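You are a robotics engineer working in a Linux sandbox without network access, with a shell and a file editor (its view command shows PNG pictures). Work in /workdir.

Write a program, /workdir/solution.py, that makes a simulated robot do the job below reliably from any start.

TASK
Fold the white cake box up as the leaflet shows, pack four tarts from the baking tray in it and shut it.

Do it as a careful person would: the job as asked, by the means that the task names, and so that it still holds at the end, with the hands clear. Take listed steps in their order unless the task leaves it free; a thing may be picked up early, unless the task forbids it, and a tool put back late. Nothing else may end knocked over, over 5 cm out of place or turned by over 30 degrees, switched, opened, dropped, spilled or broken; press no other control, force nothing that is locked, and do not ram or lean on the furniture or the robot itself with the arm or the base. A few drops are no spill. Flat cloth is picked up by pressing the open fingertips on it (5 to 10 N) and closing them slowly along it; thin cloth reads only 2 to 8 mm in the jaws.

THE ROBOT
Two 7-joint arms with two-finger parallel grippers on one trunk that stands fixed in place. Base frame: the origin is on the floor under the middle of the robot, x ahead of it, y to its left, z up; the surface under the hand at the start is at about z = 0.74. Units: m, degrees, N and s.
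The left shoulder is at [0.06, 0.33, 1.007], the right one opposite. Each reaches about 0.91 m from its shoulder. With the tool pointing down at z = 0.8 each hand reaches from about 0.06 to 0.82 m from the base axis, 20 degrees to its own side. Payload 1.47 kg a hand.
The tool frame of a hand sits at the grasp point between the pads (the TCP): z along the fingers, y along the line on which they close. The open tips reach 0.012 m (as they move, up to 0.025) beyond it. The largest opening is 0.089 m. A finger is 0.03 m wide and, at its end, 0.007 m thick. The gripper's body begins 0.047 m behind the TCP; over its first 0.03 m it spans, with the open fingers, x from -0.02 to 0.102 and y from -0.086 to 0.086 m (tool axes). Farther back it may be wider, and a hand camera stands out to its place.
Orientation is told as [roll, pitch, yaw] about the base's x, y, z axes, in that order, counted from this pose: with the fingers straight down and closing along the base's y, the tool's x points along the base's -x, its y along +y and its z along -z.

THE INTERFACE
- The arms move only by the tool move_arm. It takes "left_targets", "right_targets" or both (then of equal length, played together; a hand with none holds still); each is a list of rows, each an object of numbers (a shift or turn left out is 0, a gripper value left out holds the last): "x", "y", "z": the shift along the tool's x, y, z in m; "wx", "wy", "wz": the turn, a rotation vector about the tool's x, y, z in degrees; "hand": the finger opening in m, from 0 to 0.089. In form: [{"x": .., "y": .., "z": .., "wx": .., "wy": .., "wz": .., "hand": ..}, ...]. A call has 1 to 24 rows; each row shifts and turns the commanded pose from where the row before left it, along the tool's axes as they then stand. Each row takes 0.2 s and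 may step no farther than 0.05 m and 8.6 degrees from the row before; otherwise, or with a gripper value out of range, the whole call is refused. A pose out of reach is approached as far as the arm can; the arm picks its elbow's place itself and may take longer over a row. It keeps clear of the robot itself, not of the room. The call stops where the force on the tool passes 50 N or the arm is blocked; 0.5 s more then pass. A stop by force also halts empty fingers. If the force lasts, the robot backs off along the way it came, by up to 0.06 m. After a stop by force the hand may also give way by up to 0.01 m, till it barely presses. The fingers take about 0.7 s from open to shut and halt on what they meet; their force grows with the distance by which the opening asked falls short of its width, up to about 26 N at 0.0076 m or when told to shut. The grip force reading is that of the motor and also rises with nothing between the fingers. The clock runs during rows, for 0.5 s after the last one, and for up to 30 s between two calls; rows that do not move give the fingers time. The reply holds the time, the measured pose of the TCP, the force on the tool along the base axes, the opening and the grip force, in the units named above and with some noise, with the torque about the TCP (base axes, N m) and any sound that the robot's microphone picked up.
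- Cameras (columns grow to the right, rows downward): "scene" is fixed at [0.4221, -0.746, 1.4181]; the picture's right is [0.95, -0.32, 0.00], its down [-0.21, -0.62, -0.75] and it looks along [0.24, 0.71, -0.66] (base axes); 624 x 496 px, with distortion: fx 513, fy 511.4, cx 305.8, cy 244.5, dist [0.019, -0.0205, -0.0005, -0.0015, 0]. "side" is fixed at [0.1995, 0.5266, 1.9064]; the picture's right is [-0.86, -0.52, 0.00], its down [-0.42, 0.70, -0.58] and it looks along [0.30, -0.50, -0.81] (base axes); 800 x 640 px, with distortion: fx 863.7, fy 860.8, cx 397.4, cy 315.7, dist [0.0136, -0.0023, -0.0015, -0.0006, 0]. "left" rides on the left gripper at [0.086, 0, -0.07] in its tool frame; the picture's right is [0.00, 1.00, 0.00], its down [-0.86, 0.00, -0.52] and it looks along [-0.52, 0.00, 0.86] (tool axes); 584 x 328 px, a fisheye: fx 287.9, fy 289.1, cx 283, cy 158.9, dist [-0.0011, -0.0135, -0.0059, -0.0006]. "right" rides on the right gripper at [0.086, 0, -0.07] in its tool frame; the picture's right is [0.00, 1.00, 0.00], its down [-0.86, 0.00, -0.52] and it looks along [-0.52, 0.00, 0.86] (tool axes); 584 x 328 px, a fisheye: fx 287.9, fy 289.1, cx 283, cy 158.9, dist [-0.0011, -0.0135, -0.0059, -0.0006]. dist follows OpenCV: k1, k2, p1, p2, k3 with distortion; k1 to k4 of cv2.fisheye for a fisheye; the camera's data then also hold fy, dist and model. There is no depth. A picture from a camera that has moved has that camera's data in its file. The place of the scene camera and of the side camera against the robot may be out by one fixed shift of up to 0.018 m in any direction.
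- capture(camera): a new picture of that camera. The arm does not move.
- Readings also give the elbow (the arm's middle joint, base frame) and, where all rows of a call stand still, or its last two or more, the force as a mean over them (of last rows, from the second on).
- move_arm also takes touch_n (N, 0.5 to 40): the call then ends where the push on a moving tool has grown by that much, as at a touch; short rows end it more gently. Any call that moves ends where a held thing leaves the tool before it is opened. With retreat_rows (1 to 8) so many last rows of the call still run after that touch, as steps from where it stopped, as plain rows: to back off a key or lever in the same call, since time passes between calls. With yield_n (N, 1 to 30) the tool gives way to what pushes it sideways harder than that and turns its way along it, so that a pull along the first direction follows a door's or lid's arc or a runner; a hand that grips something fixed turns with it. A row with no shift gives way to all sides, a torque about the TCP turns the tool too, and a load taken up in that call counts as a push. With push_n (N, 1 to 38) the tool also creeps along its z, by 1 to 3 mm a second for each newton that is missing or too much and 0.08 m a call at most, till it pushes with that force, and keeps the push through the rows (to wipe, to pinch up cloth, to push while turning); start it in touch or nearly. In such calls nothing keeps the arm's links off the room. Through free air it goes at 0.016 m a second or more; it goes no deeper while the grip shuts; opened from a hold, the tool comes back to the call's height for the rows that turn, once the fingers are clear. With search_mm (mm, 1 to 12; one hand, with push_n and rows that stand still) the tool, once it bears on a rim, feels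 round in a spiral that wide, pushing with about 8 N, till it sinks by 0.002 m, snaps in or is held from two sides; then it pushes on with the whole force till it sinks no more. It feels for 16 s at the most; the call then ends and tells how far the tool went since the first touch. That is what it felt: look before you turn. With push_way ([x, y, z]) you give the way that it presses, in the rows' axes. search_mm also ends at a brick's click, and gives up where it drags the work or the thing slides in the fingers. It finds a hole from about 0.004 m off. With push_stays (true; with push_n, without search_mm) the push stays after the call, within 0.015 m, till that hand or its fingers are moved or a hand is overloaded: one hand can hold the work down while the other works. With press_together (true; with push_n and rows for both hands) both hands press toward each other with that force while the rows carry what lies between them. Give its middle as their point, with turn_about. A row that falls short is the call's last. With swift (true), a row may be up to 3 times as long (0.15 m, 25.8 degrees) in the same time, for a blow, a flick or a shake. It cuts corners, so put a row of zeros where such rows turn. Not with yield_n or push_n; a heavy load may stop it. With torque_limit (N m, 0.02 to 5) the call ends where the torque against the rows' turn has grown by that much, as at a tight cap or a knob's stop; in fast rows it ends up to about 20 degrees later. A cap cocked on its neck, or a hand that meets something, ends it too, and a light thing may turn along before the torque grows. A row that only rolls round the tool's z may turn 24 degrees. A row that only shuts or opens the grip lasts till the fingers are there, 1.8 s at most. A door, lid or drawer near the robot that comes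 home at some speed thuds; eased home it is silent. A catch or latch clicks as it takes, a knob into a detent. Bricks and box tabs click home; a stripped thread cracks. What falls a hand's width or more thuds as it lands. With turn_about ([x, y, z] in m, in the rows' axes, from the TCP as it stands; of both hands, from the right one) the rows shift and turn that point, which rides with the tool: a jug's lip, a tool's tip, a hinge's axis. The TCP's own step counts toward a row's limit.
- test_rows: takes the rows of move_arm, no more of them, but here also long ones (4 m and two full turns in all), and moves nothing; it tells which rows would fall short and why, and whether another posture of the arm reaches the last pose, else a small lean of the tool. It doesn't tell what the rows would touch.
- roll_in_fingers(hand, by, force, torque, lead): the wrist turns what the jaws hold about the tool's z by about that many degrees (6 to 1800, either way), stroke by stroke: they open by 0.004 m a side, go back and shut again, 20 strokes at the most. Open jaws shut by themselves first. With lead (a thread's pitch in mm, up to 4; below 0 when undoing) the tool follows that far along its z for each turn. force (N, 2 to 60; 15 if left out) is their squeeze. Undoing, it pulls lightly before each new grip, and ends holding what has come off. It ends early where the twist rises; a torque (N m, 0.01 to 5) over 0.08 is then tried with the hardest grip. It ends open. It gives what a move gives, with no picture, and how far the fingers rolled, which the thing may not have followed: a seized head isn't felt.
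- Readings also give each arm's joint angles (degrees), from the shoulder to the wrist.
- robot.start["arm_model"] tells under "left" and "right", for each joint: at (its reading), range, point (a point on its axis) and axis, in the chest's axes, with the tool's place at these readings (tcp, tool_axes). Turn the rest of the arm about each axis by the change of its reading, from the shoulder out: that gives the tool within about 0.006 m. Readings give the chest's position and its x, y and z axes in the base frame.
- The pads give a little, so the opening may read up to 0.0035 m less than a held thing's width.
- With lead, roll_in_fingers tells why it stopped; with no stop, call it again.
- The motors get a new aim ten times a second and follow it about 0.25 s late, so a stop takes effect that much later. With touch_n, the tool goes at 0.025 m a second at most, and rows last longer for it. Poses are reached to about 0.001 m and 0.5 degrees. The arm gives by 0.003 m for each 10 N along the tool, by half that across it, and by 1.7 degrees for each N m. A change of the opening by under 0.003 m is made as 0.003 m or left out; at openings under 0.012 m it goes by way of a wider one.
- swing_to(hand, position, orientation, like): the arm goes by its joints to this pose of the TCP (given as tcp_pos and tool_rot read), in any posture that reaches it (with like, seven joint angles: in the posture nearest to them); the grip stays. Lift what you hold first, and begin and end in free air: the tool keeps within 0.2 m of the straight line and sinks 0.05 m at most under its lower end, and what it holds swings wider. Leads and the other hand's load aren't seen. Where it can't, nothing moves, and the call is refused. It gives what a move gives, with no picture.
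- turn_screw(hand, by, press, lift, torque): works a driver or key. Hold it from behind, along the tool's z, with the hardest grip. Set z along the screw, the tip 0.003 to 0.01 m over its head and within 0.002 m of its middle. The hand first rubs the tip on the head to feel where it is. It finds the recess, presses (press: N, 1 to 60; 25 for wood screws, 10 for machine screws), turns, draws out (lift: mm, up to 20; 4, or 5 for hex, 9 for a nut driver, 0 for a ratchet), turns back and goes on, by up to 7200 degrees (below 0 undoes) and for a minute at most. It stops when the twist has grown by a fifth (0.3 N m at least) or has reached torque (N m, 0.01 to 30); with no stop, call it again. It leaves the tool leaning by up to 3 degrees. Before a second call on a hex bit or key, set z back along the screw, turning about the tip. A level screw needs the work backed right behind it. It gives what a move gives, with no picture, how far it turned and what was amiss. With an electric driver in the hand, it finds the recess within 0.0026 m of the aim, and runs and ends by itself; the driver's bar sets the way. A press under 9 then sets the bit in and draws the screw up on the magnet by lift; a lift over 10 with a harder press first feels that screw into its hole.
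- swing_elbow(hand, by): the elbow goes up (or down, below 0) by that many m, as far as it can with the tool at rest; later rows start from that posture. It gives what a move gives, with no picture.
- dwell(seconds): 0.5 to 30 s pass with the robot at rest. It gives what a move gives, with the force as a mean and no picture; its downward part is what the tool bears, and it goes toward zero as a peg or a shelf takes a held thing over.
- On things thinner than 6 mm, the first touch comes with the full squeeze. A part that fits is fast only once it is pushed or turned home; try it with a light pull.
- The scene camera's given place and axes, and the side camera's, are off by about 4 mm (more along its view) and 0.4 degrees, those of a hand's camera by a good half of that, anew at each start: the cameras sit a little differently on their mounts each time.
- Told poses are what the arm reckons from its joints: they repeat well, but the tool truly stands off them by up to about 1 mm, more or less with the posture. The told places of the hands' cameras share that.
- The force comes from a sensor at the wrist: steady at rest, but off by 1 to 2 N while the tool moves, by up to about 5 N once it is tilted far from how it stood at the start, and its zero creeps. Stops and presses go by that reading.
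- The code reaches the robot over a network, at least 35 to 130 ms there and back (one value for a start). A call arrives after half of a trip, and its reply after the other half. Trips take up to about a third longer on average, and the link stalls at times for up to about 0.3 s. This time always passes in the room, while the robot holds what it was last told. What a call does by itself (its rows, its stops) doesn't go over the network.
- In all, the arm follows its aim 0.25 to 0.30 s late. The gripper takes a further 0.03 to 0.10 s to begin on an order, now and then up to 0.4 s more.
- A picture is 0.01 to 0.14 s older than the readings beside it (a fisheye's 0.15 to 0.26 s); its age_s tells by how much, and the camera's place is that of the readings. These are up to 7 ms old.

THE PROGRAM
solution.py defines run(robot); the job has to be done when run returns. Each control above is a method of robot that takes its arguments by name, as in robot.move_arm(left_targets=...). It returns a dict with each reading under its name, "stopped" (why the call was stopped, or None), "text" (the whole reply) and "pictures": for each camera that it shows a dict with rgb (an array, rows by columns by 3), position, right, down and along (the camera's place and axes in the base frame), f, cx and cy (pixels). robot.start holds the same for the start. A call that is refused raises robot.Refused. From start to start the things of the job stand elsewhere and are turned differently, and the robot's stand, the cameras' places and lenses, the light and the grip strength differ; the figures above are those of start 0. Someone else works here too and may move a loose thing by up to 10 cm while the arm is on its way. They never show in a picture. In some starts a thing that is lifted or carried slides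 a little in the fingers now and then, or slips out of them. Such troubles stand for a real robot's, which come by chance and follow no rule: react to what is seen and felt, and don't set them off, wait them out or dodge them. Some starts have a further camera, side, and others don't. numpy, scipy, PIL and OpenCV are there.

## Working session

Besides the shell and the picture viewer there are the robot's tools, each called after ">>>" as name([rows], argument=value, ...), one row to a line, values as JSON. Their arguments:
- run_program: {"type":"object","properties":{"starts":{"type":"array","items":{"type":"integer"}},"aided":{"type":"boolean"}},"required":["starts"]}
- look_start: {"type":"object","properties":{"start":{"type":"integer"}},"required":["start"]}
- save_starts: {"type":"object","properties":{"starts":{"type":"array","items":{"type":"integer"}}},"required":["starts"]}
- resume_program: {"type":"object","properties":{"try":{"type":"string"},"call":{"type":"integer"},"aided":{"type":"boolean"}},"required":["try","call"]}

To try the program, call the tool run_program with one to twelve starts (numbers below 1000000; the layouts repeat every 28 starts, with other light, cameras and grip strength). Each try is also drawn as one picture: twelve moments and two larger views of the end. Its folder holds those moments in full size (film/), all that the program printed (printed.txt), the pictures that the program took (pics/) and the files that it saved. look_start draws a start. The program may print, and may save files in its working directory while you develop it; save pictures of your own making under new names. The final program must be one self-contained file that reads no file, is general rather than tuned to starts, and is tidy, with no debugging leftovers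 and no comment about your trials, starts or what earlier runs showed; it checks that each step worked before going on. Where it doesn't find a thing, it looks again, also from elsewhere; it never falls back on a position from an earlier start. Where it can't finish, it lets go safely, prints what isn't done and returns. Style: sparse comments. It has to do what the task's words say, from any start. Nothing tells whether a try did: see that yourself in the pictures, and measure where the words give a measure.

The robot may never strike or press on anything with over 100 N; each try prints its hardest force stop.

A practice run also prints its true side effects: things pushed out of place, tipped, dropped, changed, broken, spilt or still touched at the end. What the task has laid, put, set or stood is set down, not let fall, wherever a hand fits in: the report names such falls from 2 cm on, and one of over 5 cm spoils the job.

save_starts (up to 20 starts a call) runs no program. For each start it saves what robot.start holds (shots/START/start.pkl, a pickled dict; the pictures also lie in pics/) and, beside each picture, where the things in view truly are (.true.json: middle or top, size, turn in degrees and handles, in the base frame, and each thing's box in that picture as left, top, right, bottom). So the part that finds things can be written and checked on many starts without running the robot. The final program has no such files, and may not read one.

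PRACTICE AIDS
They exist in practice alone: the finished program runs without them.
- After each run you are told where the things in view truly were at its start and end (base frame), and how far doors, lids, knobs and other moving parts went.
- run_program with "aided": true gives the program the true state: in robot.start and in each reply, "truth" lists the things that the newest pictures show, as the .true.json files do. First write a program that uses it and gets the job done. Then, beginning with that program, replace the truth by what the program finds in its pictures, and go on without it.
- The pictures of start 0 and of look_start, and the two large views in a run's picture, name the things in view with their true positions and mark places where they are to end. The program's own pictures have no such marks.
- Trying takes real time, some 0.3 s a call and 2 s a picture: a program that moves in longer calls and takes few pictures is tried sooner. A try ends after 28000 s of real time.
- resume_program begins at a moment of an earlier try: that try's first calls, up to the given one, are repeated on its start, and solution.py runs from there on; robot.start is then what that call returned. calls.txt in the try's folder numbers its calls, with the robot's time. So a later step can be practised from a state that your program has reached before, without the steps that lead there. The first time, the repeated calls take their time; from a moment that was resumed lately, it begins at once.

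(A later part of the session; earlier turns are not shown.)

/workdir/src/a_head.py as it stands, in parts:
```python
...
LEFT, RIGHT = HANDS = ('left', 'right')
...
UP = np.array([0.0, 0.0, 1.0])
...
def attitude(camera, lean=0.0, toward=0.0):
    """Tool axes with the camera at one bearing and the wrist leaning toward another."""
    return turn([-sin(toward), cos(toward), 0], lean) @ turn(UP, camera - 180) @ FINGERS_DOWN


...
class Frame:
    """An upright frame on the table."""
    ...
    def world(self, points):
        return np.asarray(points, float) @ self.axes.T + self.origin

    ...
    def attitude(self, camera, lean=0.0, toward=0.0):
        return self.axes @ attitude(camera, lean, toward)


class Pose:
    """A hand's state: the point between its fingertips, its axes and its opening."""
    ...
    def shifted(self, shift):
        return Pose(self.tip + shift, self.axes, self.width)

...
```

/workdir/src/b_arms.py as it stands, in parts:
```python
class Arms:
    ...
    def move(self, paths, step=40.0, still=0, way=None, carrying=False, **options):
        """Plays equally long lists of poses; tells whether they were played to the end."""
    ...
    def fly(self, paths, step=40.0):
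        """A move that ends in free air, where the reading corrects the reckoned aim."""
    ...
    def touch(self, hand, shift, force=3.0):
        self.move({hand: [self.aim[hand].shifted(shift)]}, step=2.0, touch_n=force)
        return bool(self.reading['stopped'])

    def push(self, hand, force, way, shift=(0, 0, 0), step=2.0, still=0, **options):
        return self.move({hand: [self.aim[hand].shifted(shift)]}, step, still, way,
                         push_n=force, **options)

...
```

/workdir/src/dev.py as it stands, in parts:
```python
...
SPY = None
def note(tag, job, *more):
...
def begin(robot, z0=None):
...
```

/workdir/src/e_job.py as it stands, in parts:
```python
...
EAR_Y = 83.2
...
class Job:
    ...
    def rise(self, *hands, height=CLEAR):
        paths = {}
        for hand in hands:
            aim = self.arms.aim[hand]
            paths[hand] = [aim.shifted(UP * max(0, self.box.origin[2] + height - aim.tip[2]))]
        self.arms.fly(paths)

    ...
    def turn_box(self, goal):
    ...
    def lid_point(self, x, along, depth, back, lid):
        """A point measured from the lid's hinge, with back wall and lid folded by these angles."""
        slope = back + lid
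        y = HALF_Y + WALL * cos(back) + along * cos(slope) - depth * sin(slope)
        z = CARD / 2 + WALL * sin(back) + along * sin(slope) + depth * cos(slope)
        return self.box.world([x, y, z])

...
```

```bash
cd /workdir; cat src/e_job.py src/dev.py e.py; ls runs
```

```text
CARD = 2.8
HALF_X, HALF_Y, WALL = 81.6, 86.6, 43.0
EAR_Y = 83.2
LID_Y, FLAP_Y, WING_X = 129.6, 292.6, 77.2
FRONT_LENGTH, WING_LENGTH, FLAP_LENGTH = 91.4, 34.4, 34.6
OUTWARD = {LEFT: -90.0, RIGHT: 90.0}
CLEAR = 75.0


class Job:
    def __init__(self, robot):
        self.arms = Arms(robot)
        self.box = None

    def rise(self, *hands, height=CLEAR):
        paths = {}
        for hand in hands:
            aim = self.arms.aim[hand]
            paths[hand] = [aim.shifted(UP * max(0, self.box.origin[2] + height - aim.tip[2]))]
        self.arms.fly(paths)

    def stand(self, left, right):
        """Brings the hands to two poses over the box, each by way of its own side."""
        self.rise(*HANDS)
        paths = {}
        for hand, goal, side in ((LEFT, left, 1), (RIGHT, right, -1)):
            middle = self.arms.aim[hand].toward(goal, 0.5)
            paths[hand] = [middle.shifted([0, 40 * side, 0]), goal]
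        self.arms.fly(paths)

    def holder(self, hand, x, y, z=CLEAR):
        return Pose(self.box.world([x, y, z]), self.box.attitude(OUTWARD[hand], 20, OUTWARD[hand]))

    def hold_down(self, hand, force, against=(0, 0, 0)):
        """Presses the card under the hand on the table and takes the arm's side load off it."""
        arms = self.arms
        aim = arms.aim[hand]
        arms.fly({hand: [aim.shifted(UP * (self.box.origin[2] + 12 - aim.tip[2]))]}, step=25)
        arms.touch(hand, -15 * UP)
        inward = SHOULDER[hand] - aim.tip
        inward[2] = 0
        inward *= 0.25 * force / np.linalg.norm(inward)
        arms.push(hand, force, -UP, inward, still=3, push_stays=True)
        note('hold', self)
        side = (arms.force(hand) + against) * [1, 1, 0]
        if np.linalg.norm(side) > 3:
            arms.push(hand, force, -UP, 0.5 * side, still=1, push_stays=True)
            note('ease', self)

    def lift_edge(self, hand, crease, length, camera, force, goal):
        """Lifts a flat panel by pressing a pad against its edge; crease's x points at the edge."""
        arms, width = self.arms, 80.0
        axes = crease.attitude(camera - crease.yaw + self.box.yaw, 3.3)
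        above = Pose(crease.world([length + 6 - width / 2, 0, 9]), axes, width)
        arms.fly({hand: [above.shifted(UP * (arms.aim[hand].tip[2] - above.tip[2])), above]}, 25)
        arms.touch(hand, -15 * UP)
        note('table', self)
        low = arms.aim[hand].tip[2]
        arms.push(hand, force, -crease.axes[:, 0], -0.7 * UP, still=7)
        note('edge', self)
        angle = 0.0
        for _ in range(10):
            sweep = 10 if angle < 5 else min(16, goal + 3 - angle)
            middle = angle + sweep / 2
            along = crease.axes @ [-sin(middle), 0, cos(middle)]
            inward = crease.axes @ [-cos(middle), 0, -sin(middle)]
            if not arms.push(hand, force, inward, along * np.radians(sweep) * length, length / 22, carrying=True):
                note('cut', self)
                arms.push(hand, force, inward, still=5)
            note('lift', self)
            if -arms.force(hand) @ inward < 0.3 * force:
                break
            angle = np.degrees(np.arcsin(np.clip((arms.aim[hand].tip[2] - low) / length, 0, 1)))
            if angle > goal:
                break
        return angle > 0.65 * goal

    def fold_side(self, side):
        arms = self.arms
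        crease = self.box.at(side * HALF_X, 22, 90 - 90 * side)
        self.stand(self.holder(LEFT, -45 * side, 0),
                   Pose(crease.world([20, 0, CLEAR]), self.box.attitude(90), 80))
        self.hold_down(LEFT, 32, 4 * crease.axes[:, 0])
        self.locate()
        crease = self.box.at(side * HALF_X, 22, 90 - 90 * side)
        if not self.lift_edge(RIGHT, crease, WALL, 90, 13, 45):
            raise Failure('side')
        arms.fly({RIGHT: [arms.aim[RIGHT].shifted(crease.axes @ [30, 0, 0])]}, 8)
        self.locate()
        crease = self.box.at(side * HALF_X, 22, 90 - 90 * side)
        axes = self.box.attitude(90, 10, 90 - 90 * side)
        pose = lambda u, z: Pose(crease.world([u, 0, z]), axes)
        self.rise(RIGHT, height=40)
        arms.fly({RIGHT: [pose(60, 40), pose(58, 3)]}, 20)
        arms.move({RIGHT: [pose(*p) for p in ((50, 3), (40, 18), (25, 26), (-5, 26), (-19, 25))]}, 6)
        note('fold', self)
        arms.push(RIGHT, 8, -UP, still=5)
        note('over', self)
        arms.fly({RIGHT: [pose(0, 34), pose(25, 40), pose(30, CLEAR)]}, 12)
        note('done', self)

    def fold_ears(self, end):
        arms = self.arms
        folder, holder = (LEFT, RIGHT) if end < 0 else (RIGHT, LEFT)
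        axes = self.box.attitude(OUTWARD[folder])

        def pose(side, inward, outward, z=14):
            return Pose(self.box.world([side * (88 - inward), end * (EAR_Y + outward), z]), axes)

        self.stand(**{holder: self.holder(holder, 0, -40 * end), folder: pose(1, -28, 38, CLEAR)})
        self.hold_down(holder, 15)
        self.locate()
        for side in (1, -1):
            arms.fly({folder: [pose(side, -28, 38, CLEAR), pose(side, -28, 38)]})
            for p in ((10, 38), (33, 28), (38, 10), (32, -8)):
                arms.move({folder: [pose(side, *p)]}, 8)
                note('ear', self)
            arms.fly({folder: [pose(side, 40, 25), pose(side, 40, 40, 25), pose(side, 40, 40, CLEAR)]}, 15)
            note('done', self)

    def fold_front(self):
        arms = self.arms
        crease = self.box.at(0, -HALF_Y, -90)
        self.stand(Pose(crease.world([60, 0, CLEAR]), self.box.attitude(180), 80),
                   self.holder(RIGHT, 0, 45))
        self.hold_down(RIGHT, 24)
        self.locate()
        crease = self.box.at(0, -HALF_Y, -90)
        if not self.lift_edge(LEFT, crease, FRONT_LENGTH, 180, 7, 30):
            raise Failure('front')

        def outer(u, z, lean):
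            middle = crease.world([u - 40 * cos(lean), 0, z + 40 * sin(lean)])
            return Pose(middle, self.box.attitude(180, lean, -90), 80)

        def pose(inner, z, width=0, lean=0):
            return Pose(crease.world([inner + width / 2, 0, z]), self.box.attitude(180, lean, -90), width)

        arms.fly({LEFT: [outer(105, 40, 8), outer(97, 2.3, 12)]}, 12)
        note('rest', self)
        arms.push(LEFT, 4, -crease.axes[:, 0], still=6)
        note('edge', self)
        for p in ((86, 22, 22), (77, 42, 30), (62, 57, 30), (45, 63, 30), (25, 62, 30), (10, 59, 30), (-1, 56, 30)):
            arms.move({LEFT: [outer(*p)]}, 5)
            note('up', self)
        arms.fly({LEFT: [outer(75, 60, 30), outer(85, 90, 20)]}, 12)
        note('off', self)
        self.rise(RIGHT)
        note('free', self)

    def square_sides(self):
        arms = self.arms

        def pose(x, z, roll):
            return Pose(self.box.world([x, 95, z]), self.box.attitude(90, roll, 0), WIDE)

        arms.fly({RIGHT: [pose(8, CLEAR, 9), pose(8, 62, 9)]})
        for p in ((8, 48, 9), (-5, 47, 9), (-5, 41, 0), (0, 41, 0)):
            arms.move({RIGHT: [pose(*p)]}, 4)
            note('square', self)
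        arms.push(RIGHT, 8, -UP, still=4, push_stays=True)
        note('pin', self)

    def roll_front(self):
        arms = self.arms
        self.locate()
        self.square_sides()
        self.locate()
        crease = self.box.at(0, -HALF_Y, -90)

        def pose(inner, z, width=0, lean=0):
            return Pose(crease.world([inner + width / 2, 0, z]), self.box.attitude(180, lean, -90), width)

        arms.fly({LEFT: [pose(100, 80, 0, 20), pose(96, 48, 0, 20)]}, 25)
        for p in ((84,49,0,20),(62, 64,0,20), (35, 79,0,15), (8, 85,0,5), (-12, 78), (-26, 63), (-40, 46), (-40, 30), (-31,18),(-22,13,0,-10),(-15,12,0,-15)):
            arms.move({LEFT: [pose(*p)]}, 6)
            note('roll', self)
        SPY.capture(camera='left')
        arms.move({LEFT: [pose(-40,20),pose(-60,50),pose(-60,110)]}, 6)
        note('off', self)
        SPY.capture(camera='left')

    def pinch_front(self):
        arms = self.arms
        self.locate()
        crease = self.box.at(0, -HALF_Y, -90)

        def outer(u, z, width, lean=0):
            middle = crease.world([u - width / 2 * cos(lean), 0, z + width / 2 * sin(lean)])
            return Pose(middle, self.box.attitude(180, lean, -90), width)

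        arms.fly({LEFT: [outer(70, 100, 66, 25), outer(75, 70, 66, 42), outer(42, 29, 66, 42)]}, 25)
        for p in ((15,34,66,42),(1.4,36,66,42),(1.4,36,38,42),(1.4,36,37,20),(1.4,33,37),(1.4,19,31),(1.4,12,21),(1.4,11,15),(1.4,11,12),(1.4,11,8)):
            arms.move({LEFT: [outer(*p)]}, 5, still=1)
            note('pinch', self, arms.reading['left_grip_force'])
        arms.move({LEFT: [outer(10,11,28)]}, 5, still=1)
        note('open', self)
        self.rise(LEFT)
        self.rise(RIGHT)
        note('done', self)
        SPY.capture(camera='left')
        note('done', self)

    def grip_front(self, hand):
        arms = self.arms
        grip = Pose(self.box.world([0, -EAR_Y, 14]), self.box.attitude(180), 40)
        arms.fly({hand: [grip.shifted(70 * UP)]})
        arms.fly({hand: [grip]}, 20)
        arms.move({hand: [grip.opened(0)]}, still=2)
        note('grip', self)
        return grip.opened(0)

    def fold_back(self):
        arms = self.arms
        self.rise(*HANDS, height=100)
        arms.fly({LEFT: [Pose(self.box.world([0, -300, 200]), self.box.attitude(-90))]})
        grip = self.grip_front(RIGHT)
        up = grip.arc(self.box.world([0, HALF_Y, 0]), self.box.axes[:, 0], -90)
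        for i in range(0,len(up),5):
            arms.move({RIGHT: up[i:i+5]})
            note('tilt', self)
        SPY.capture(camera='scene')
        arms.move({RIGHT: up[::-1] + [grip]})
        note('back', self)
        arms.move({RIGHT: [grip.opened(40)]})
        self.rise(RIGHT, height=100)
        note('done', self)

    def on_lid(self, x, along, slope):
        return self.box.world([x, HALF_Y + along * cos(slope), CARD / 2 + along * sin(slope)])

    def fold_wing(self, side, slope):
        arms = self.arms
        axis = self.box.axes @ [0, cos(slope), sin(slope)]
        grip = Pose(self.on_lid(side * (WING_X + 24), 168, slope), self.box.attitude(180, 90 - slope, 90), 60)
        arms.fly({RIGHT: [grip.shifted(100 * axis)]})
        arms.fly({RIGHT: [grip]}, 20)
        note('at', self)
        arms.move({RIGHT: [grip.opened(0)]}, still=2)
        note('grip', self)
        arc = grip.opened(0).arc(self.on_lid(side * WING_X, 0, slope), axis, -side * 100)
        for i in range(0,len(arc),7):
            arms.move({RIGHT: arc[i:i+7]})
            note('wing', self)
        arms.move({RIGHT: [arc[-5], arc[-9], arc[-9].opened(24)]})
        arms.fly({RIGHT: [arms.aim[RIGHT].shifted(100 * axis)]})
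        note('done', self)

    def fold_flap(self, slope):
        arms = self.arms
        axis = self.box.axes @ [0, cos(slope), sin(slope)]
        grip = Pose(self.on_lid(0, 216, slope), self.box.attitude(180, 90 - slope, 90), 70)
        arms.fly({RIGHT: [grip.shifted(55 * axis), grip]}, 20)
        note('at', self)
        arms.move({RIGHT: [grip.opened(0)]}, still=2)
        note('grip', self)
        arc = grip.opened(0).arc(self.on_lid(0, 206, slope), self.box.axes[:, 0], 105)
        for i in range(0,len(arc),6):
            arms.move({RIGHT: arc[i:i+6]})
            note('flap', self)
        arms.move({RIGHT: [arc[-5], arc[-9], arc[-9].opened(30)]})
        arms.fly({RIGHT: [arms.aim[RIGHT].shifted(-60 * arms.aim[RIGHT].axes[:, 2])]})
        note('done', self)

    def turn_box(self, goal):
        arms = self.arms
        self.rise(*HANDS, height=110)
        arms.fly({RIGHT: [Pose([350, -450, self.box.origin[2] + 260], attitude(-90))]})
        self.locate()
        grip = self.grip_front(LEFT)
        start = self.box
        path = []
        for part in np.linspace(0, 1, 17)[1:]:
            frame = Frame(start.origin + part * (goal.origin - start.origin),
                          start.yaw + part * wrap(goal.yaw - start.yaw))
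            path.append(Pose(frame.world(start.local(grip.tip)), frame.attitude(180)))
        arms.move({LEFT: path})
        self.box = goal
        note('turned', self)
        arms.move({LEFT: [path[-1].opened(40)]})
        self.rise(LEFT, height=100)
        note('done', self)

    def lid_point(self, x, along, depth, back, lid):
        """A point measured from the lid's hinge, with back wall and lid folded by these angles."""
        slope = back + lid
        y = HALF_Y + WALL * cos(back) + along * cos(slope) - depth * sin(slope)
        z = CARD / 2 + WALL * sin(back) + along * sin(slope) + depth * cos(slope)
        return self.box.world([x, y, z])

    def tuck_wings(self, slope):
        arms = self.arms
        sides = {LEFT: -1, RIGHT: 1}

        def pose(side, x, back, lid, above=0, ahead=0):
            axes = self.box.attitude(90 - 90 * side, 28, 90 - 90 * side)
            corner = self.lid_point(side * x, 112, 14, back, lid) + self.box.axes @ [0, -ahead, above]
            return Pose(corner + 15 * axes[:, 0], axes)

        def paths(*stations):
            return {hand: [pose(side, *s) for s in stations] for hand, side in sides.items()}

        self.rise(*HANDS, height=180)
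        arms.fly(paths((118, slope, 0, 90)))
        arms.fly(paths((108, slope, 0, -7)), 20)
        note('at', self)
        arms.move(paths((92, slope, 0, -7), (73, slope, 0)), 5)
        note('squeeze', self)
        gap = sum(s * self.box.local(arms.measured(h).tip - arms.aim[h].tip + self.box.origin)[0] for h, s in sides.items()) / 2
        x = 76.8 - gap
        arms.move(paths((x, slope, 0)), 5)
        note('squeeze', self, gap)
        for p in ((45,1), (60,3),(72, 8), (82,12),(89, 18), (90, 28,0,2), (90, 40,0,5), (90, 52,0,7), (90, 63,0,7), (90, 74,0,7)):
            arms.move(paths((x, *p)), 8)
            note('lid', self)
        SPY.capture(camera='scene')
        arms.fly(paths((105, 90, 74), (115, 90, 74, 80)), 10)
        note('done', self)
SHOULDER = {LEFT: np.array([60., 330, 1007]), RIGHT: np.array([60., -330, 1007])}
import builtins
_LOG = open('log.txt', 'w')
def log(*a):
    builtins.print(*a, file=_LOG, flush=True)
print = log
class Spy:
    def __init__(s, robot):
        s._r = robot; s.T = {}; s.fresh = []; s.n = 0; s.start = robot.start; s.Refused = robot.Refused; s.tarts = []
        s.eat(robot.start)
    def eat(s, r):
        s.fresh = []
        T = r.get('truth') or []
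        s.tarts = [t for t in T if t['name'] == 'tart']
        for t in T:
            n = t['name'].replace('white cake box', '').strip() or 'box'
            s.T[n] = t; s.fresh.append(n)
    def __getattr__(s, name):
        f = getattr(s._r, name)
        def call(**kw):
            r = f(**kw); s.n += 1; s.eat(r)
            if name != 'capture':
                for l in r['text'].split('\n'):
                    if not l.startswith(('left_', 'right_', 'chest', 'time')) and 'joints allow' not in l and 'changed by as much' not in l:
                        log('   !', s.n, l[:220])
            return r
        return call
SPY = None
def note(tag, job, *more):
    a = job.arms; B = job.box or Frame([0, 0, 0], 0); s = SPY
    f = lambda v, k='%.1f': '(' + ','.join(k % x for x in v) + ')'
    st = ''
    if 'box' in s.T:
        b = s.T['box']; d = B.local(1000 * np.array(b['centre']))
        st = 'box' + f([*d, wrap(b['yaw'] - B.yaw), b['tilt']], '%.0f') + ' ' + ' '.join(f"{''.join(w[0] for w in n.split())}={s.T[n]['now']:.0f}" for n in sorted(s.fresh) if 'now' in s.T[n] and abs(s.T[n]['now'] - note.last.get(n, 0)) > 1.5)
        for n in s.fresh:
            if 'now' in s.T[n] and abs(s.T[n]['now'] - note.last.get(n, 0)) > 1.5: note.last[n] = s.T[n]['now']
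    hs = []
    for h in HANDS:
        p = a.measured(h).tip; F = a.force(h)
        q = note.hand.get(h)
        if q is None or np.linalg.norm(p - q[0]) > 1.5 or np.linalg.norm(F - q[1]) > 2.5:
            hs.append(f"{h[0].upper()}{f(B.local(p))}F{f(B.axes.T @ F)}" + ('w%.1f' % a.opening(h) if a.opening(h) > 0.5 else ''))
            note.hand[h] = (p, F)
    log(s.n, tag, *hs, st, *more)
note.last = {}; note.hand = {}
def true_locate(job):
    b = SPY.T['box']; o = 1000 * np.array(b['centre']); o[2] = job.z0
    job.box = Frame(o, b['yaw'])
def begin(robot, z0=None):
    global SPY
    SPY = Spy(robot)
    job = Job(SPY)
    if z0:
        job.z0 = z0; job.locate = lambda *a, **k: true_locate(job)
        SPY.capture(camera='scene'); job.locate()
    return job
def run(robot):
    self=begin(robot,744); arms=self.arms
    self.tuck_wings(29.3)
    arms.rest(5)
    note('rest',self)
    SPY.capture(camera='left');note('rest',self);SPY.capture(camera='right');note('rest',self)
003_start3
004_start3
005_start3
006_start3
007_start3
008_start3
009_start3
010_start3
011_start3
012_start3
013_start3
014_start3
015_start3
016_start3
017_start3
018_start3
019_start3
020_start3
021_start3
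022_start3
023_start3
024_start3
025_start3
026_start3
027_start3
028_start3
```

```bash
cd /workdir; for r in 021 022 023 024 025 026; do echo "== $r"; sed -n '/^def run/,$p' runs/${r}_start3/solution.py; done; echo; cat runs/027_start3/log.txt; cat runs/028_start3/log.txt; echo; sed -n '/^def begin/,$p' runs/012_start3/solution.py
```

```text
== 021
def run(robot):
    self=begin(robot,744); arms=self.arms
    SPY.capture(camera='left')
    crease = self.box.at(0, -HALF_Y, -90)
    def outer(u, z, width, lean=0):
        middle = crease.world([u - width / 2 * cos(lean), 0, z + width / 2 * sin(lean)])
        return Pose(middle, self.box.attitude(180, lean, -90), width)
    for p in ((1.4,19,32),(3,9,25,-5),(3,10,20,-5),(1.4,10,16,0),(1.4,10,12,5),(1.4,10,8,8),(1.4,10,8,0)):
        arms.move({LEFT: [outer(*p)]}, 5, still=1)
        note('pinch', self, arms.reading['left_grip_force'])
    SPY.capture(camera='right')
    arms.move({LEFT: [outer(10,11,28)]}, 5, still=1)
    note('open', self)
    SPY.capture(camera='left')
    note('done', self)
== 022
def run(robot):
    self=begin(robot,744); arms=self.arms
    SPY.capture(camera='left')
    crease = self.box.at(0, -HALF_Y, -90)
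    self.rise(LEFT)
    arms.fly({LEFT:[Pose(crease.world([-4,0,60]),self.box.attitude(180))]})
    note('up', self)
    arms.touch(LEFT,-20*UP)
    for f in (8,14,20,28):
        arms.push(LEFT,f,-UP,still=4)
        note('press', self)
    self.rise(LEFT,height=110)
    note('off', self)
    self.rise(RIGHT,height=110)
    note('off', self)
    arms.rest(5)
    SPY.capture(camera='left')
    note('done', self)
    SPY.capture(camera='right')
== 023
def run(robot):
    self=begin(robot,744); arms=self.arms
    SPY.capture(camera='left')
    crease = self.box.at(0, -HALF_Y, -90)
    P=lambda u,z,w: Pose(crease.world([u,0,z]),self.box.attitude(180),w)
    arms.fly({LEFT:[P(-4,60,30),P(-4,8,30)]},20)
    note('up', self)
    arms.move({LEFT:[P(-4,8,14),P(-4,8,0)]},still=5)
    note('pinch', self, arms.reading['left_grip_force'])
    arms.move({LEFT:[P(-4,8,30)]},still=1)
    note('open', self)
    self.rise(LEFT)
    arms.fly({LEFT:[P(-4,60,0)]})
    arms.touch(LEFT,-20*UP)
    for f in (8,14,20):
        arms.push(LEFT,f,-UP,still=4)
        note('press', self)
    self.rise(LEFT,height=110)
    note('off', self)
    arms.rest(5)
    SPY.capture(camera='left')
    note('done', self)
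    SPY.capture(camera='right')
== 024
def run(robot):
    self=begin(robot,744); arms=self.arms
    SPY.capture(camera='left')
    axes=self.box.attitude(90)
    def pose(side,i,o,z=16): return Pose(self.box.world([side*(HALF_X-i),EAR_Y+o,z]),axes)
    self.stand(self.holder(LEFT,0,-35),pose(1,20,48,CLEAR))
    self.hold_down(LEFT,15)
    self.locate()
    for side in (1,-1):
        arms.fly({RIGHT:[pose(side,20,48,CLEAR),pose(side,20,48)]})
        for p in ((34,20),(36,0),(30,-25),(20,-38),(16,-40),(13,-40)):
            arms.move({RIGHT:[pose(side,*p)]},8); note('ear',self)
        arms.fly({RIGHT:[pose(side,30,-25),pose(side,36,0),pose(side,34,30),pose(side,34,30,CLEAR)]},15); note('done',self)
    self.rise(LEFT)
    note('done', self)
    SPY.capture(camera='right')
== 025
def run(robot):
    self=begin(robot,744); arms=self.arms
    self.fold_back()
    self.locate()
    SPY.capture(camera='scene')
    slope=SPY.T['back wall']['now']+0.7*SPY.T['lid']['now']; log(slope)
    self.rise(RIGHT,height=230)
    arms.fly({RIGHT:[Pose(self.on_lid(100,280,slope)+20*UP,self.box.attitude(180,90-slope,90),60)]})
    arms.fly({LEFT:[self.holder(LEFT,0,-40)]})
    self.hold_down(LEFT,20)
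    self.locate()
    SPY.capture(camera='right')
    self.fold_wing(1,slope)
    self.fold_wing(-1,slope)
    self.fold_flap(slope)
    self.rise(LEFT)
    note('done', self)
    SPY.capture(camera='right');SPY.capture(camera='scene')
== 026
def run(robot):
    self=begin(robot,744); arms=self.arms
    self.turn_box(Frame([460,-130,744],-90))
    arms.fly({LEFT:[Pose([560,250,900],attitude(-45),68)]})
    SPY.capture(camera='left')
    tarts=[1000*np.array(t['centre']) for t in SPY.tarts]; log(SPY.tarts[0])
    for t,w,(x,y) in zip(tarts,(52.5,51.5,50.5,49),((33,35),(-33,35),(33,-31),(-33,-31))):
        g=Pose([t[0],t[1],744+4+9],attitude(-45),68)
        arms.fly({LEFT:[g.shifted(70*UP)]})
        SPY.capture(camera='left')
        arms.fly({LEFT:[g]},20)
        f0=arms.force(LEFT)
        arms.move({LEFT:[g.opened(60),g.opened(w+3.5),g.opened(w)]},still=3)
        note('grip',self,arms.reading['left_grip_force'],arms.opening(LEFT))
        SPY.capture(camera='left')
        arms.move({LEFT:[g.opened(w).shifted(70*UP)]},15,still=3,carrying=True)
        note('lift',self,arms.reading['left_grip_force'],arms.force(LEFT)-f0,[t['centre'][2] for t in SPY.tarts])
        p=Pose(self.box.world([x,y,2.8+9+0.5]),attitude(-45),w)
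        arms.move({LEFT:[p.shifted(70*UP)]},30,carrying=True)
        arms.move({LEFT:[p]},12,still=1,carrying=True)
        note('set',self)
        arms.move({LEFT:[p.opened(60)]},still=1)
        arms.fly({LEFT:[p.opened(60).shifted(75*UP)]},20)
    SPY.capture(camera='left')
    log([self.box.local(1000*np.array(t['centre'])).round() for t in SPY.tarts])

5 at L(-125.6,208.4,85.1)F(1.1,-0.2,0.1) R(124.7,208.7,85.6)F(-0.6,0.0,0.2) box(0,0,1,0,0) bw=29 lbe=95 llw=49 ls=89 lf=52 rbe=94 rlw=49 rs=89
6 squeeze L(-89.8,209.0,86.0)F(-3.4,0.3,0.6) R(90.4,209.1,86.4)F(4.1,-0.3,0.1) box(-0,-1,1,-1,0) bw=26 llw=94 rlw=95
7 squeeze box(0,0,1,0,0) llw=96 rlw=96 2.8540756772350164
8 lid L(-88.7,188.2,107.1)F(-3.1,0.0,-0.5) R(88.8,188.6,108.5)F(3.7,0.1,0.2) box(-0,-2,1,0,0) bw=37
9 lid L(-88.5,163.2,124.2)F(-2.7,-0.6,-0.7) R(87.8,163.6,125.7)F(3.6,-0.0,0.2) box(-0,-5,2,0,0) bw=46 llw=98
10 lid L(-88.4,132.0,137.3)F(-2.4,0.2,-0.3) R(87.9,131.9,138.7)F(3.0,-0.3,-0.1) box(-0,-10,2,0,0) bw=55 lfe=90 l=2
11 lid L(-88.4,102.3,143.8)F(-2.1,0.7,1.1) R(87.8,102.3,145.4)F(3.0,0.3,1.5) box(1,-15,1,0,0) bw=62 l=5
12 lid L(-88.0,75.2,144.1)F(-2.5,0.5,1.7) R(87.7,74.8,144.8)F(3.1,0.2,1.7) box(1,-15,1,0,0) bw=69 l=10
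13 lid L(-87.6,49.5,138.0)F(-2.3,0.1,1.8) R(87.6,49.2,138.1)F(3.2,-0.4,1.9) box(1,-15,1,0,0) bw=77 l=11 rlw=98
14 lid L(-87.1,21.1,124.2)F(-1.8,-0.6,1.6) R(86.9,21.1,124.5)F(2.4,-0.0,1.0) box(1,-16,1,0,0) bw=87 l=13
15 lid L(-86.4,-0.5,104.6)F(1.1,0.3,0.2) R(85.7,-0.1,104.1)F(-0.4,-0.1,0.2) box(-0,-16,1,0,0) bw=26 fw=89 iw=95 rfe=90 wt=84
16 lid L(-87.3,-10.8,88.1)F(1.1,-0.1,0.1) R(85.2,-10.7,88.1)F(-0.7,-0.3,0.2) box(-0,-16,1,0,0) 
17 lid L(-87.4,-18.5,68.3)F(1.2,-0.1,0.0) R(85.4,-17.7,68.6)F(-0.5,-0.4,0.3) box(-0,-16,1,0,0) 
18 lid L(-87.0,-22.6,47.9)F(1.2,-0.2,0.1) R(85.8,-22.3,47.7)F(-0.6,-0.1,-0.2) box(-0,-16,1,0,0) 
20 done L(-128.4,-22.4,127.6)F(0.9,-0.2,0.1) R(127.6,-22.8,128.3)F(-0.5,-0.2,-0.1) box(-0,-16,1,0,0) llw=56 rlw=57
21 rest box(-0,-16,1,0,0) 
22 rest box(-0,-16,1,0,0) 
23 rest box(-0,-16,1,0,0) 
5 at L(-122.0,215.0,75.6)F(1.1,-0.3,-0.1) R(120.7,214.5,75.3)F(-0.5,-0.3,0.2) box(0,0,1,0,0) bw=29 lbe=95 llw=49 ls=89 lf=52 rbe=94 rlw=49 rs=89
6 squeeze L(-89.5,216.5,82.3)F(-4.3,-0.2,0.3) R(90.1,215.5,82.8)F(4.9,-0.6,-0.7) box(0,3,1,0,0) bw=38 llw=59 rlw=58
7 squeeze box(0,3,1,0,0)  3.5481105126618075
8 lid L(-86.5,184.1,114.7)F(0.5,-0.0,-0.6) R(86.1,184.5,116.2)F(0.2,-0.3,-0.2) box(1,3,1,0,0) bw=55 llw=54 l=2 rlw=55
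9 lid L(-85.9,146.4,137.6)F(1.2,-0.0,-0.4) R(86.2,146.2,137.9)F(-0.4,0.2,-0.4) box(2,2,1,0,0) bw=69 llw=49 l=4 rfe=90 rlw=49
10 lid L(-86.9,106.0,147.8)F(1.0,-0.3,-0.1) R(86.2,105.8,148.3)F(-0.5,0.2,0.0) box(2,-25,1,0,0) bw=73
11 lid L(-85.8,71.1,146.6)F(0.9,0.4,0.0) R(86.1,71.4,148.3)F(-0.8,0.0,-0.1) box(2,-47,1,0,0) bw=77 l=6
12 lid L(-86.1,41.1,139.7)F(1.0,0.5,0.8) R(85.6,41.6,141.1)F(-0.7,-0.3,0.2) box(2,-48,1,1,0) bw=87
13 lid L(-86.6,19.5,129.1)F(1.0,0.1,0.1) R(85.9,19.6,129.4)F(-0.5,0.1,0.2) box(2,-67,1,1,0) 
14 lid L(-85.8,-1.2,113.3)F(1.1,-0.0,0.0) R(85.5,-0.9,114.0)F(-0.3,-0.2,-0.5) box(2,-137,1,0,0) bw=69 l=4
15 lid L(-86.3,-16.4,94.7)F(0.9,0.2,0.2) R(85.8,-17.2,95.4)F(-0.4,0.0,0.4) box(1,-151,1,0,0) bw=68
16 lid L(-86.6,-26.1,74.5)F(1.1,-0.0,0.2) R(85.7,-26.0,75.7)F(-0.2,0.5,0.6) box(1,-155,1,0,0) 
17 lid L(-86.6,-29.4,56.1)F(-0.1,1.1,3.9) R(86.7,-30.2,55.9)F(1.3,1.4,3.2) box(1,-175,1,0,0) bw=35 llw=48 l=36
19 done L(-128.0,-24.2,133.4)F(1.1,-0.4,-0.1) R(127.9,-24.7,134.7)F(-0.8,-0.3,0.0) box(1,-176,1,0,0) bw=39 l=13
20 rest box(1,-176,1,0,0) 
21 rest box(1,-176,1,0,0) wt=84
22 rest box(1,-176,1,0,0) 

def begin(robot, z0=None):
    global SPY
    SPY = Spy(robot)
    job = Job(SPY)
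    if z0:
        job.z0 = z0; job.locate = lambda *a, **k: true_locate(job)
        SPY.capture(camera='scene'); job.locate()
    return job
def run(robot):
    j=begin(robot,744); a=j.arms
    a.fly({LEFT:[Pose([450,100,900],attitude(90,20,90))],RIGHT:[Pose(j.box.world([0,60,30]),attitude(-90),WIDE)]})
    for i in range(2):
        j.locate()
        a.fly({RIGHT:[Pose(j.box.world([0,60,7]),attitude(-90),WIDE)]})
        a.push(RIGHT,7,-UP,still=5)
        a.push(RIGHT,7,-UP,(np.array([490,-190,744])-j.box.origin)*1.2,step=8)
        j.rise(RIGHT,height=20)
        note('drag',j)
    j.locate()
    j.rise(RIGHT,height=200);SPY.capture(camera='right')
    j.fold_side(1)
    j.fold_side(-1)
    j.fold_ears(-1)
    j.fold_ears(1)
    j.rise(*HANDS,height=120)
    note('end',j)
    SPY.capture(camera='right');SPY.capture(camera='left')
```

```bash
cd /workdir; ls runs/026_start3 runs/026_start3/pics runs/027_start3/pics runs/027_start3/film; cat runs/026_start3/printed.txt | head -50; ./M @027 001 002 003 004
```

```text
runs/026_start3:
calls.txt
film
film.png
log.txt
pics
printed.txt
solution.py

runs/026_start3/pics:
323_scene.json
323_scene.png
333_left.json
333_left.png
336_left.json
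336_left.png
339_left.json
339_left.png
346_left.json
346_left.png
349_left.json
349_left.png
357_left.json
357_left.png
360_left.json
360_left.png
368_left.json
368_left.png
372_left.json
372_left.png
378_left.json
378_left.png

runs/027_start3/film:
00_437s.png
01_461s.png
02_461s.png
03_486s.png
04_486s.png
05_513s.png
06_513s.png
07_533s.png
08_533s.png
09_559s.png
10_559s.png
11_568s.png

runs/027_start3/pics:
381_scene.json
381_scene.png
398_scene.json
398_scene.png
401_left.json
401_left.png
402_right.json
402_right.pngTraceback (most recent call last):
  File "/workdir/./M", line 16, in <module>
    cv2.imwrite('/workdir/v/m.png',np.vstack(rows))
                                   ~~~~~~~~~^^^^^^
    return _nx.concatenate(arrs, 0, dtype=dtype, casting=casting)
           ~~~~~~~~~~~~~~~^^^^^^^^^^^^^^^^^^^^^^^^^^^^^^^^^^^^^^^
ValueError: need at least one array to concatenate
```

View /workdir/start0/pics/000_scene.png

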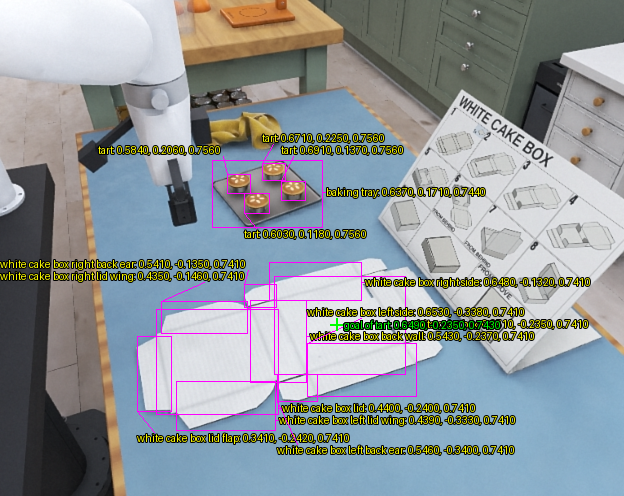

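```bash
cd /workdir; ./M @027 381 398 401 402
```

```text
(no output)
```

View /workdir/v/m.png

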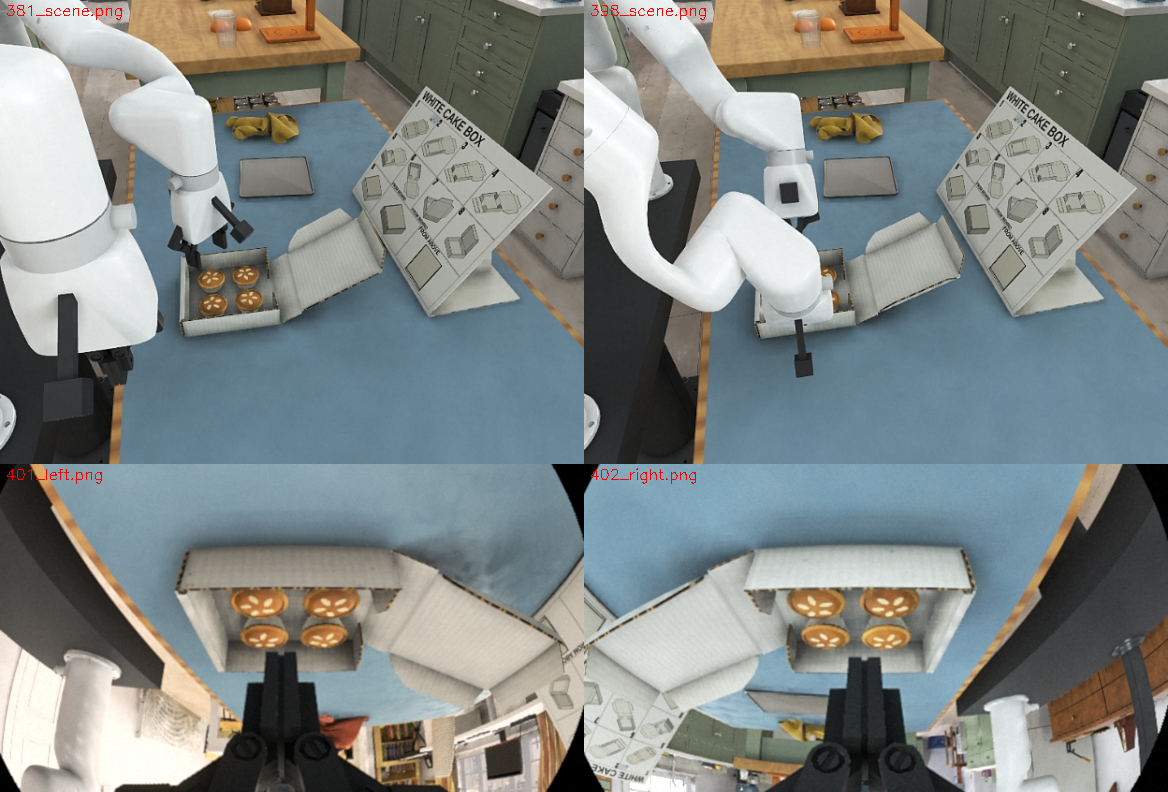

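```bash
cd /workdir; cat > e.py <<'E'
def run(robot):
    self=begin(robot,744); arms=self.arms
    slope=29.3
    self.rise(*HANDS,height=180)
    def pose(back,lid,lean=30,off=0,along=138):
        axes=self.box.attitude(90,lean,90)
        gap=25*np.tan(np.radians(max(0,90-lean-back-lid)))
        c=self.lid_point(0,along,-1.4-gap-off,back,lid)
        return Pose(c+15*axes[:,0],axes)
    hold=Pose(self.box.world([0,-EAR_Y,56]),self.box.attitude(180,30,-90))
    arms.fly({LEFT:[hold.shifted(60*UP),hold],RIGHT:[pose(slope,0,off=15).shifted(90*UP),pose(slope,0,off=15)]})
    arms.touch(LEFT,-20*UP)
    arms.push(LEFT,8,-UP,still=3,push_stays=True)
    note('hold',self)
    for p in ((35,0),(45,1),(60,3),(72,8),(82,12),(89,18),(90,28),(90,40,25)):
        arms.move({RIGHT:[pose(*p)]},10); note('lid',self)
    arms.fly({LEFT:[hold.shifted(self.box.axes@[0,-10,10]),hold.shifted(self.box.axes@[-200,-40,60])]})
    for p in ((90,48,20),(90,54,20),(90,60,15),(90,65,10),(90,70,10),(90,75,10)):
        arms.move({RIGHT:[pose(*p)]},5); note('lid',self)
    SPY.capture(camera='scene')
    arms.fly({LEFT:[Pose(self.box.world([-150,20,70]),self.box.attitude(0,50,180))]})
    SPY.capture(camera='left');note('rest',self)
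E
./mk
```

```text
(no output)
```

>>> resume_program(try="026", call=315, aided=true)

```text
refused: try: one of 017_start3, 018_start3, 019_start3, 020_start3, 021_start3, 022_start3, 023_start3, 024_start3, 025_start3, 026_start3, 027_start3, 028_start3
```

```bash
/workdir/L
```

```text
/workdir/runs/028_start3 00:54:58 calls 337
5 at L(-122.0,215.0,75.6)F(1.1,-0.3,-0.1) R(120.7,214.5,75.3)F(-0.5,-0.3,0.2) box(0,0,1,0,0) bw=29 lbe=95 llw=49 ls=89 lf=52 rbe=94 rlw=49 rs=89
6 squeeze L(-89.5,216.5,82.3)F(-4.3,-0.2,0.3) R(90.1,215.5,82.8)F(4.9,-0.6,-0.7) box(0,3,1,0,0) bw=38 llw=59 rlw=58
7 squeeze box(0,3,1,0,0)  3.5481105126618075
8 lid L(-86.5,184.1,114.7)F(0.5,-0.0,-0.6) R(86.1,184.5,116.2)F(0.2,-0.3,-0.2) box(1,3,1,0,0) bw=55 llw=54 l=2 rlw=55
9 lid L(-85.9,146.4,137.6)F(1.2,-0.0,-0.4) R(86.2,146.2,137.9)F(-0.4,0.2,-0.4) box(2,2,1,0,0) bw=69 llw=49 l=4 rfe=90 rlw=49
10 lid L(-86.9,106.0,147.8)F(1.0,-0.3,-0.1) R(86.2,105.8,148.3)F(-0.5,0.2,0.0) box(2,-25,1,0,0) bw=73
11 lid L(-85.8,71.1,146.6)F(0.9,0.4,0.0) R(86.1,71.4,148.3)F(-0.8,0.0,-0.1) box(2,-47,1,0,0) bw=77 l=6
12 lid L(-86.1,41.1,139.7)F(1.0,0.5,0.8) R(85.6,41.6,141.1)F(-0.7,-0.3,0.2) box(2,-48,1,1,0) bw=87
13 lid L(-86.6,19.5,129.1)F(1.0,0.1,0.1) R(85.9,19.6,129.4)F(-0.5,0.1,0.2) box(2,-67,1,1,0) 
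14 lid L(-85.8,-1.2,113.3)F(1.1,-0.0,0.0) R(85.5,-0.9,114.0)F(-0.3,-0.2,-0.5) box(2,-137,1,0,0) bw=69 l=4
15 lid L(-86.3,-16.4,94.7)F(0.9,0.2,0.2) R(85.8,-17.2,95.4)F(-0.4,0.0,0.4) box(1,-151,1,0,0) bw=68
16 lid L(-86.6,-26.1,74.5)F(1.1,-0.0,0.2) R(85.7,-26.0,75.7)F(-0.2,0.5,0.6) box(1,-155,1,0,0) 
17 lid L(-86.6,-29.4,56.1)F(-0.1,1.1,3.9) R(86.7,-30.2,55.9)F(1.3,1.4,3.2) box(1,-175,1,0,0) bw=35 llw=48 l=36
19 done L(-128.0,-24.2,133.4)F(1.1,-0.4,-0.1) R(127.9,-24.7,134.7)F(-0.8,-0.3,0.0) box(1,-176,1,0,0) bw=39 l=13
20 rest box(1,-176,1,0,0) 
21 rest box(1,-176,1,0,0) wt=84
22 rest box(1,-176,1,0,0) 
382_scene.png 398_scene.png 401_left.png 402_right.png 
```

>>> resume_program(try="026_start3", call=315, aided=true)

```text
start 3: the program ran to its end; ended at 569 s after 24 calls; force stops 0; side effects: none; picture: runs/029_start3/film.png
truly, at the start (base frame, m): white cake box middle [0.623, -0.069, 0.745], turned -179.0 degrees; tart middle [0.56, 0.241, 0.761], turned -6.0 degrees; white cake box inside top [0.623, -0.07, 0.747], turned -179.0 degrees; tart middle [0.658, 0.322, 0.761], turned 114.0 degrees; tart middle [0.569, 0.331, 0.761], turned 34.0 degrees; tart middle [0.649, 0.232, 0.761], turned 74.0 degrees; white cake box right side middle [0.52, -0.071, 0.745], turned to 0.0 degrees (shut 90.0, open 0.0); white cake box right front ear middle [0.518, 0.04, 0.745], turned to -0.0 degrees (shut 90.0, open 0.0); white cake box right back ear middle [0.522, -0.178, 0.745], turned to 0.0 degrees (shut 90.0, open 0.0); baking tray middle [0.609, 0.281, 0.748], turned -6.0 degrees; white cake box front wall middle [0.621, 0.04, 0.745], turned to -0.0 degrees (shut 90.0, open 0.0); white cake box wall top middle [0.621, 0.065, 0.745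], turned to -0.0 degrees (shut 90.0, open 0.0); white cake box inner wall middle [0.62, 0.089, 0.745], turned to 0.0 degrees (shut 90.0, open 0.0); white cake box back wall middle [0.625, -0.177, 0.745], turned to -0.0 degrees (shut 90.0, open 0.0); white cake box right lid wing middle [0.534, -0.284, 0.745], turned to 0.0 degrees (shut 90.0, open 0.0); white cake box left side middle [0.726, -0.067, 0.745], turned to 0.0 degrees (shut 90.0, open 0.0)
truly, at the end (base frame, m): white cake box middle [0.459, -0.13, 0.745], turned -90.0 degrees; tart middle [0.493, -0.163, 0.76], turned -5.0 degrees; white cake box inside top [0.461, -0.13, 0.747], turned -90.0 degrees; tart middle [0.493, -0.098, 0.76], turned 113.0 degrees; tart middle [0.426, -0.164, 0.76], turned 33.0 degrees; tart middle [0.426, -0.096, 0.76], turned 75.0 degrees; white cake box wall top middle [0.375, -0.129, 0.789], turned to 84.3 degrees (shut 90.0, open 0.0); white cake box inner wall middle [0.379, -0.129, 0.768], turned to 94.7 degrees (shut 90.0, open 0.0); white cake box front wall middle [0.372, -0.129, 0.767], turned to 89.3 degrees (shut 90.0, open 0.0); white cake box left side middle [0.459, -0.048, 0.767], turned to 88.8 degrees (shut 90.0, open 0.0); white cake box left front ear middle [0.376, -0.075, 0.768], turned to 89.5 degrees (shut 90.0, open 0.0); white cake box right front ear middle [0.375, -0.184, 0.768], turned to 89.5 degrees (shut 90.0, open 0.0); white cake box right side middle [0.459, -0.212, 0.767], turned to 88.8 degrees (shut 90.0, open 0.0); white cake box left back ear middle [0.54, -0.072, 0.767], turned to 94.7 degrees (shut 90.0, open 0.0); white cake box right back ear middle [0.54, -0.188, 0.767], turned to 93.9 degrees (shut 90.0, open 0.0); white cake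 box back wall middle [0.564, -0.13, 0.756], turned to 29.3 degrees (shut 90.0, open 0.0)
truly, parts that move: white cake box right side turns from 90 (shut) to 0 (open) degrees: 0 at the start, 0 to 88.8 on the way, 88.8 at the end; white cake box right front ear turns from 90 (shut) to 0 (open) degrees: -0 at the start, -0 to 89.5 on the way, 89.5 at the end; white cake box right back ear turns from 90 (shut) to 0 (open) degrees: 0 at the start, 0 to 93.9 on the way, 93.9 at the end; white cake box front wall turns from 90 (shut) to 0 (open) degrees: -0 at the start, -0 to 89.3 on the way, 89.3 at the end; white cake box wall top turns from 90 (shut) to 0 (open) degrees: -0 at the start, -0 to 84.3 on the way, 84.3 at the end; white cake box inner wall turns from 90 (shut) to 0 (open) degrees: 0 at the start, 0 to 94.7 on the way, 94.7 at the end; white cake box back wall turns from 90 (shut) to 0 (open) degrees: -0 at the start, -0 to 29.3 on the way, 29.3 at the end; white cake box right lid wing turns from 90 (shut) to 0 (open) degrees: 0 at the start, 0 to 49.2 on the way, 49.2 at the end
```

```bash
/workdir/L
```

```text
/workdir/runs/029_start3 00:56:20 calls 339
   ! 4 right hand out of reach, approached as far as the arm can: row 14 (row 14: the arm is stretched; short by 0.011 m and 2.0 degrees)
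6 hold L(-8.2,-71.0,96.0)F(1.0,-0.1,0.2)w12.7 R(76.6,178.5,171.7)F(-1.1,-0.4,0.1) box(0,0,1,0,0) fw=89 iw=95 lbe=95 ls=89 lf=52 rfe=90 rlw=49 rs=89 wt=84
   ! 7 right hand out of reach, approached as far as the arm can: row 1 (row 1: the arm is stretched; short by 0.008 m and 1.0 degrees)
7 lid L(-7.4,-70.5,88.6)F(0.9,-0.1,0.2)w12.7 R(75.7,178.7,169.9)F(-1.3,-0.3,-0.1) box(0,0,1,0,0) 
   ! 8 right hand out of reach, approached as far as the arm can: row 1 (row 1: the arm is stretched; short by 0.009 m and 2.0 degrees)
8 lid L(-7.7,-70.7,81.4)F(1.2,-0.3,0.0)w12.7 box(0,0,1,0,0) 
   ! 9 right hand out of reach, approached as far as the arm can: row 1 (row 1: the arm is stretched; short by 0.008 m and 2.0 degrees)
9 lid R(72.2,177.1,168.4)F(-1.0,-0.3,0.3) box(0,0,1,0,0) 
   ! 10 right hand out of reach, approached as far as the arm can: row 3 (row 3: the arm is stretched; short by 0.008 m and 2.0 degrees)
10 lid R(55.9,167.0,168.2)F(-1.2,-0.2,-0.1) box(0,0,1,0,0) llw=49
11 lid R(-0.1,96.9,174.1)F(-1.2,-0.4,-0.2) box(0,0,1,0,0) 
12 lid R(-0.0,60.6,168.9)F(-1.4,-0.4,-0.1) box(0,0,1,0,0) bw=29 rbe=94
13 lid R(-0.1,35.8,159.3)F(-1.3,-0.4,0.1) box(0,0,1,0,0) 
14 lid R(-1.1,12.1,144.8)F(-1.3,-0.4,0.2) box(0,0,1,0,0) 
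16 lid L(-199.8,-122.8,100.3)F(1.1,-0.1,0.0) R(-0.8,-1.1,132.7)F(-1.0,-0.2,0.4) box(0,0,1,0,0) 
17 lid R(-1.4,-9.9,122.0)F(-0.8,-0.4,0.3) box(0,0,1,0,0) 
18 lid R(-0.8,-18.0,110.8)F(-0.9,-0.1,0.3) box(0,0,1,0,0) 
19 lid R(-1.0,-23.2,101.9)F(-0.6,-0.3,0.4) box(0,0,1,0,0) 
20 lid R(-0.6,-27.8,90.9)F(-0.6,0.0,0.2) box(0,0,1,0,0) 
21 lid R(-0.5,-31.7,78.9)F(-0.6,-0.3,0.3) box(0,0,1,0,0) 
24 rest L(-150.1,19.8,69.5)F(1.2,-0.2,-0.1) box(0,0,1,0,0) 
382_scene.png 403_scene.png 405_left.png 
```

```bash
cd /workdir; python3 - <<'E'
s=open('e.py').read()
s=s.replace("    self.rise(*HANDS,height=180)\n","    self.turn_box(Frame([490,-140,744],180))\n    self.locate()\n    self.rise(*HANDS,height=180)\n    note('turned',self)\n")
s=s.replace("hold.shifted(self.box.axes@[-200,-40,60])","hold.shifted(self.box.axes@[0,-90,20])")
s=s.replace("Pose(self.box.world([-150,20,70]),self.box.attitude(0,50,180))","Pose(self.box.world([0,-150,70]),self.box.attitude(-90,40,-90))")
open('e.py','w').write(s)
E
./mk
```

```text
(no output)
```

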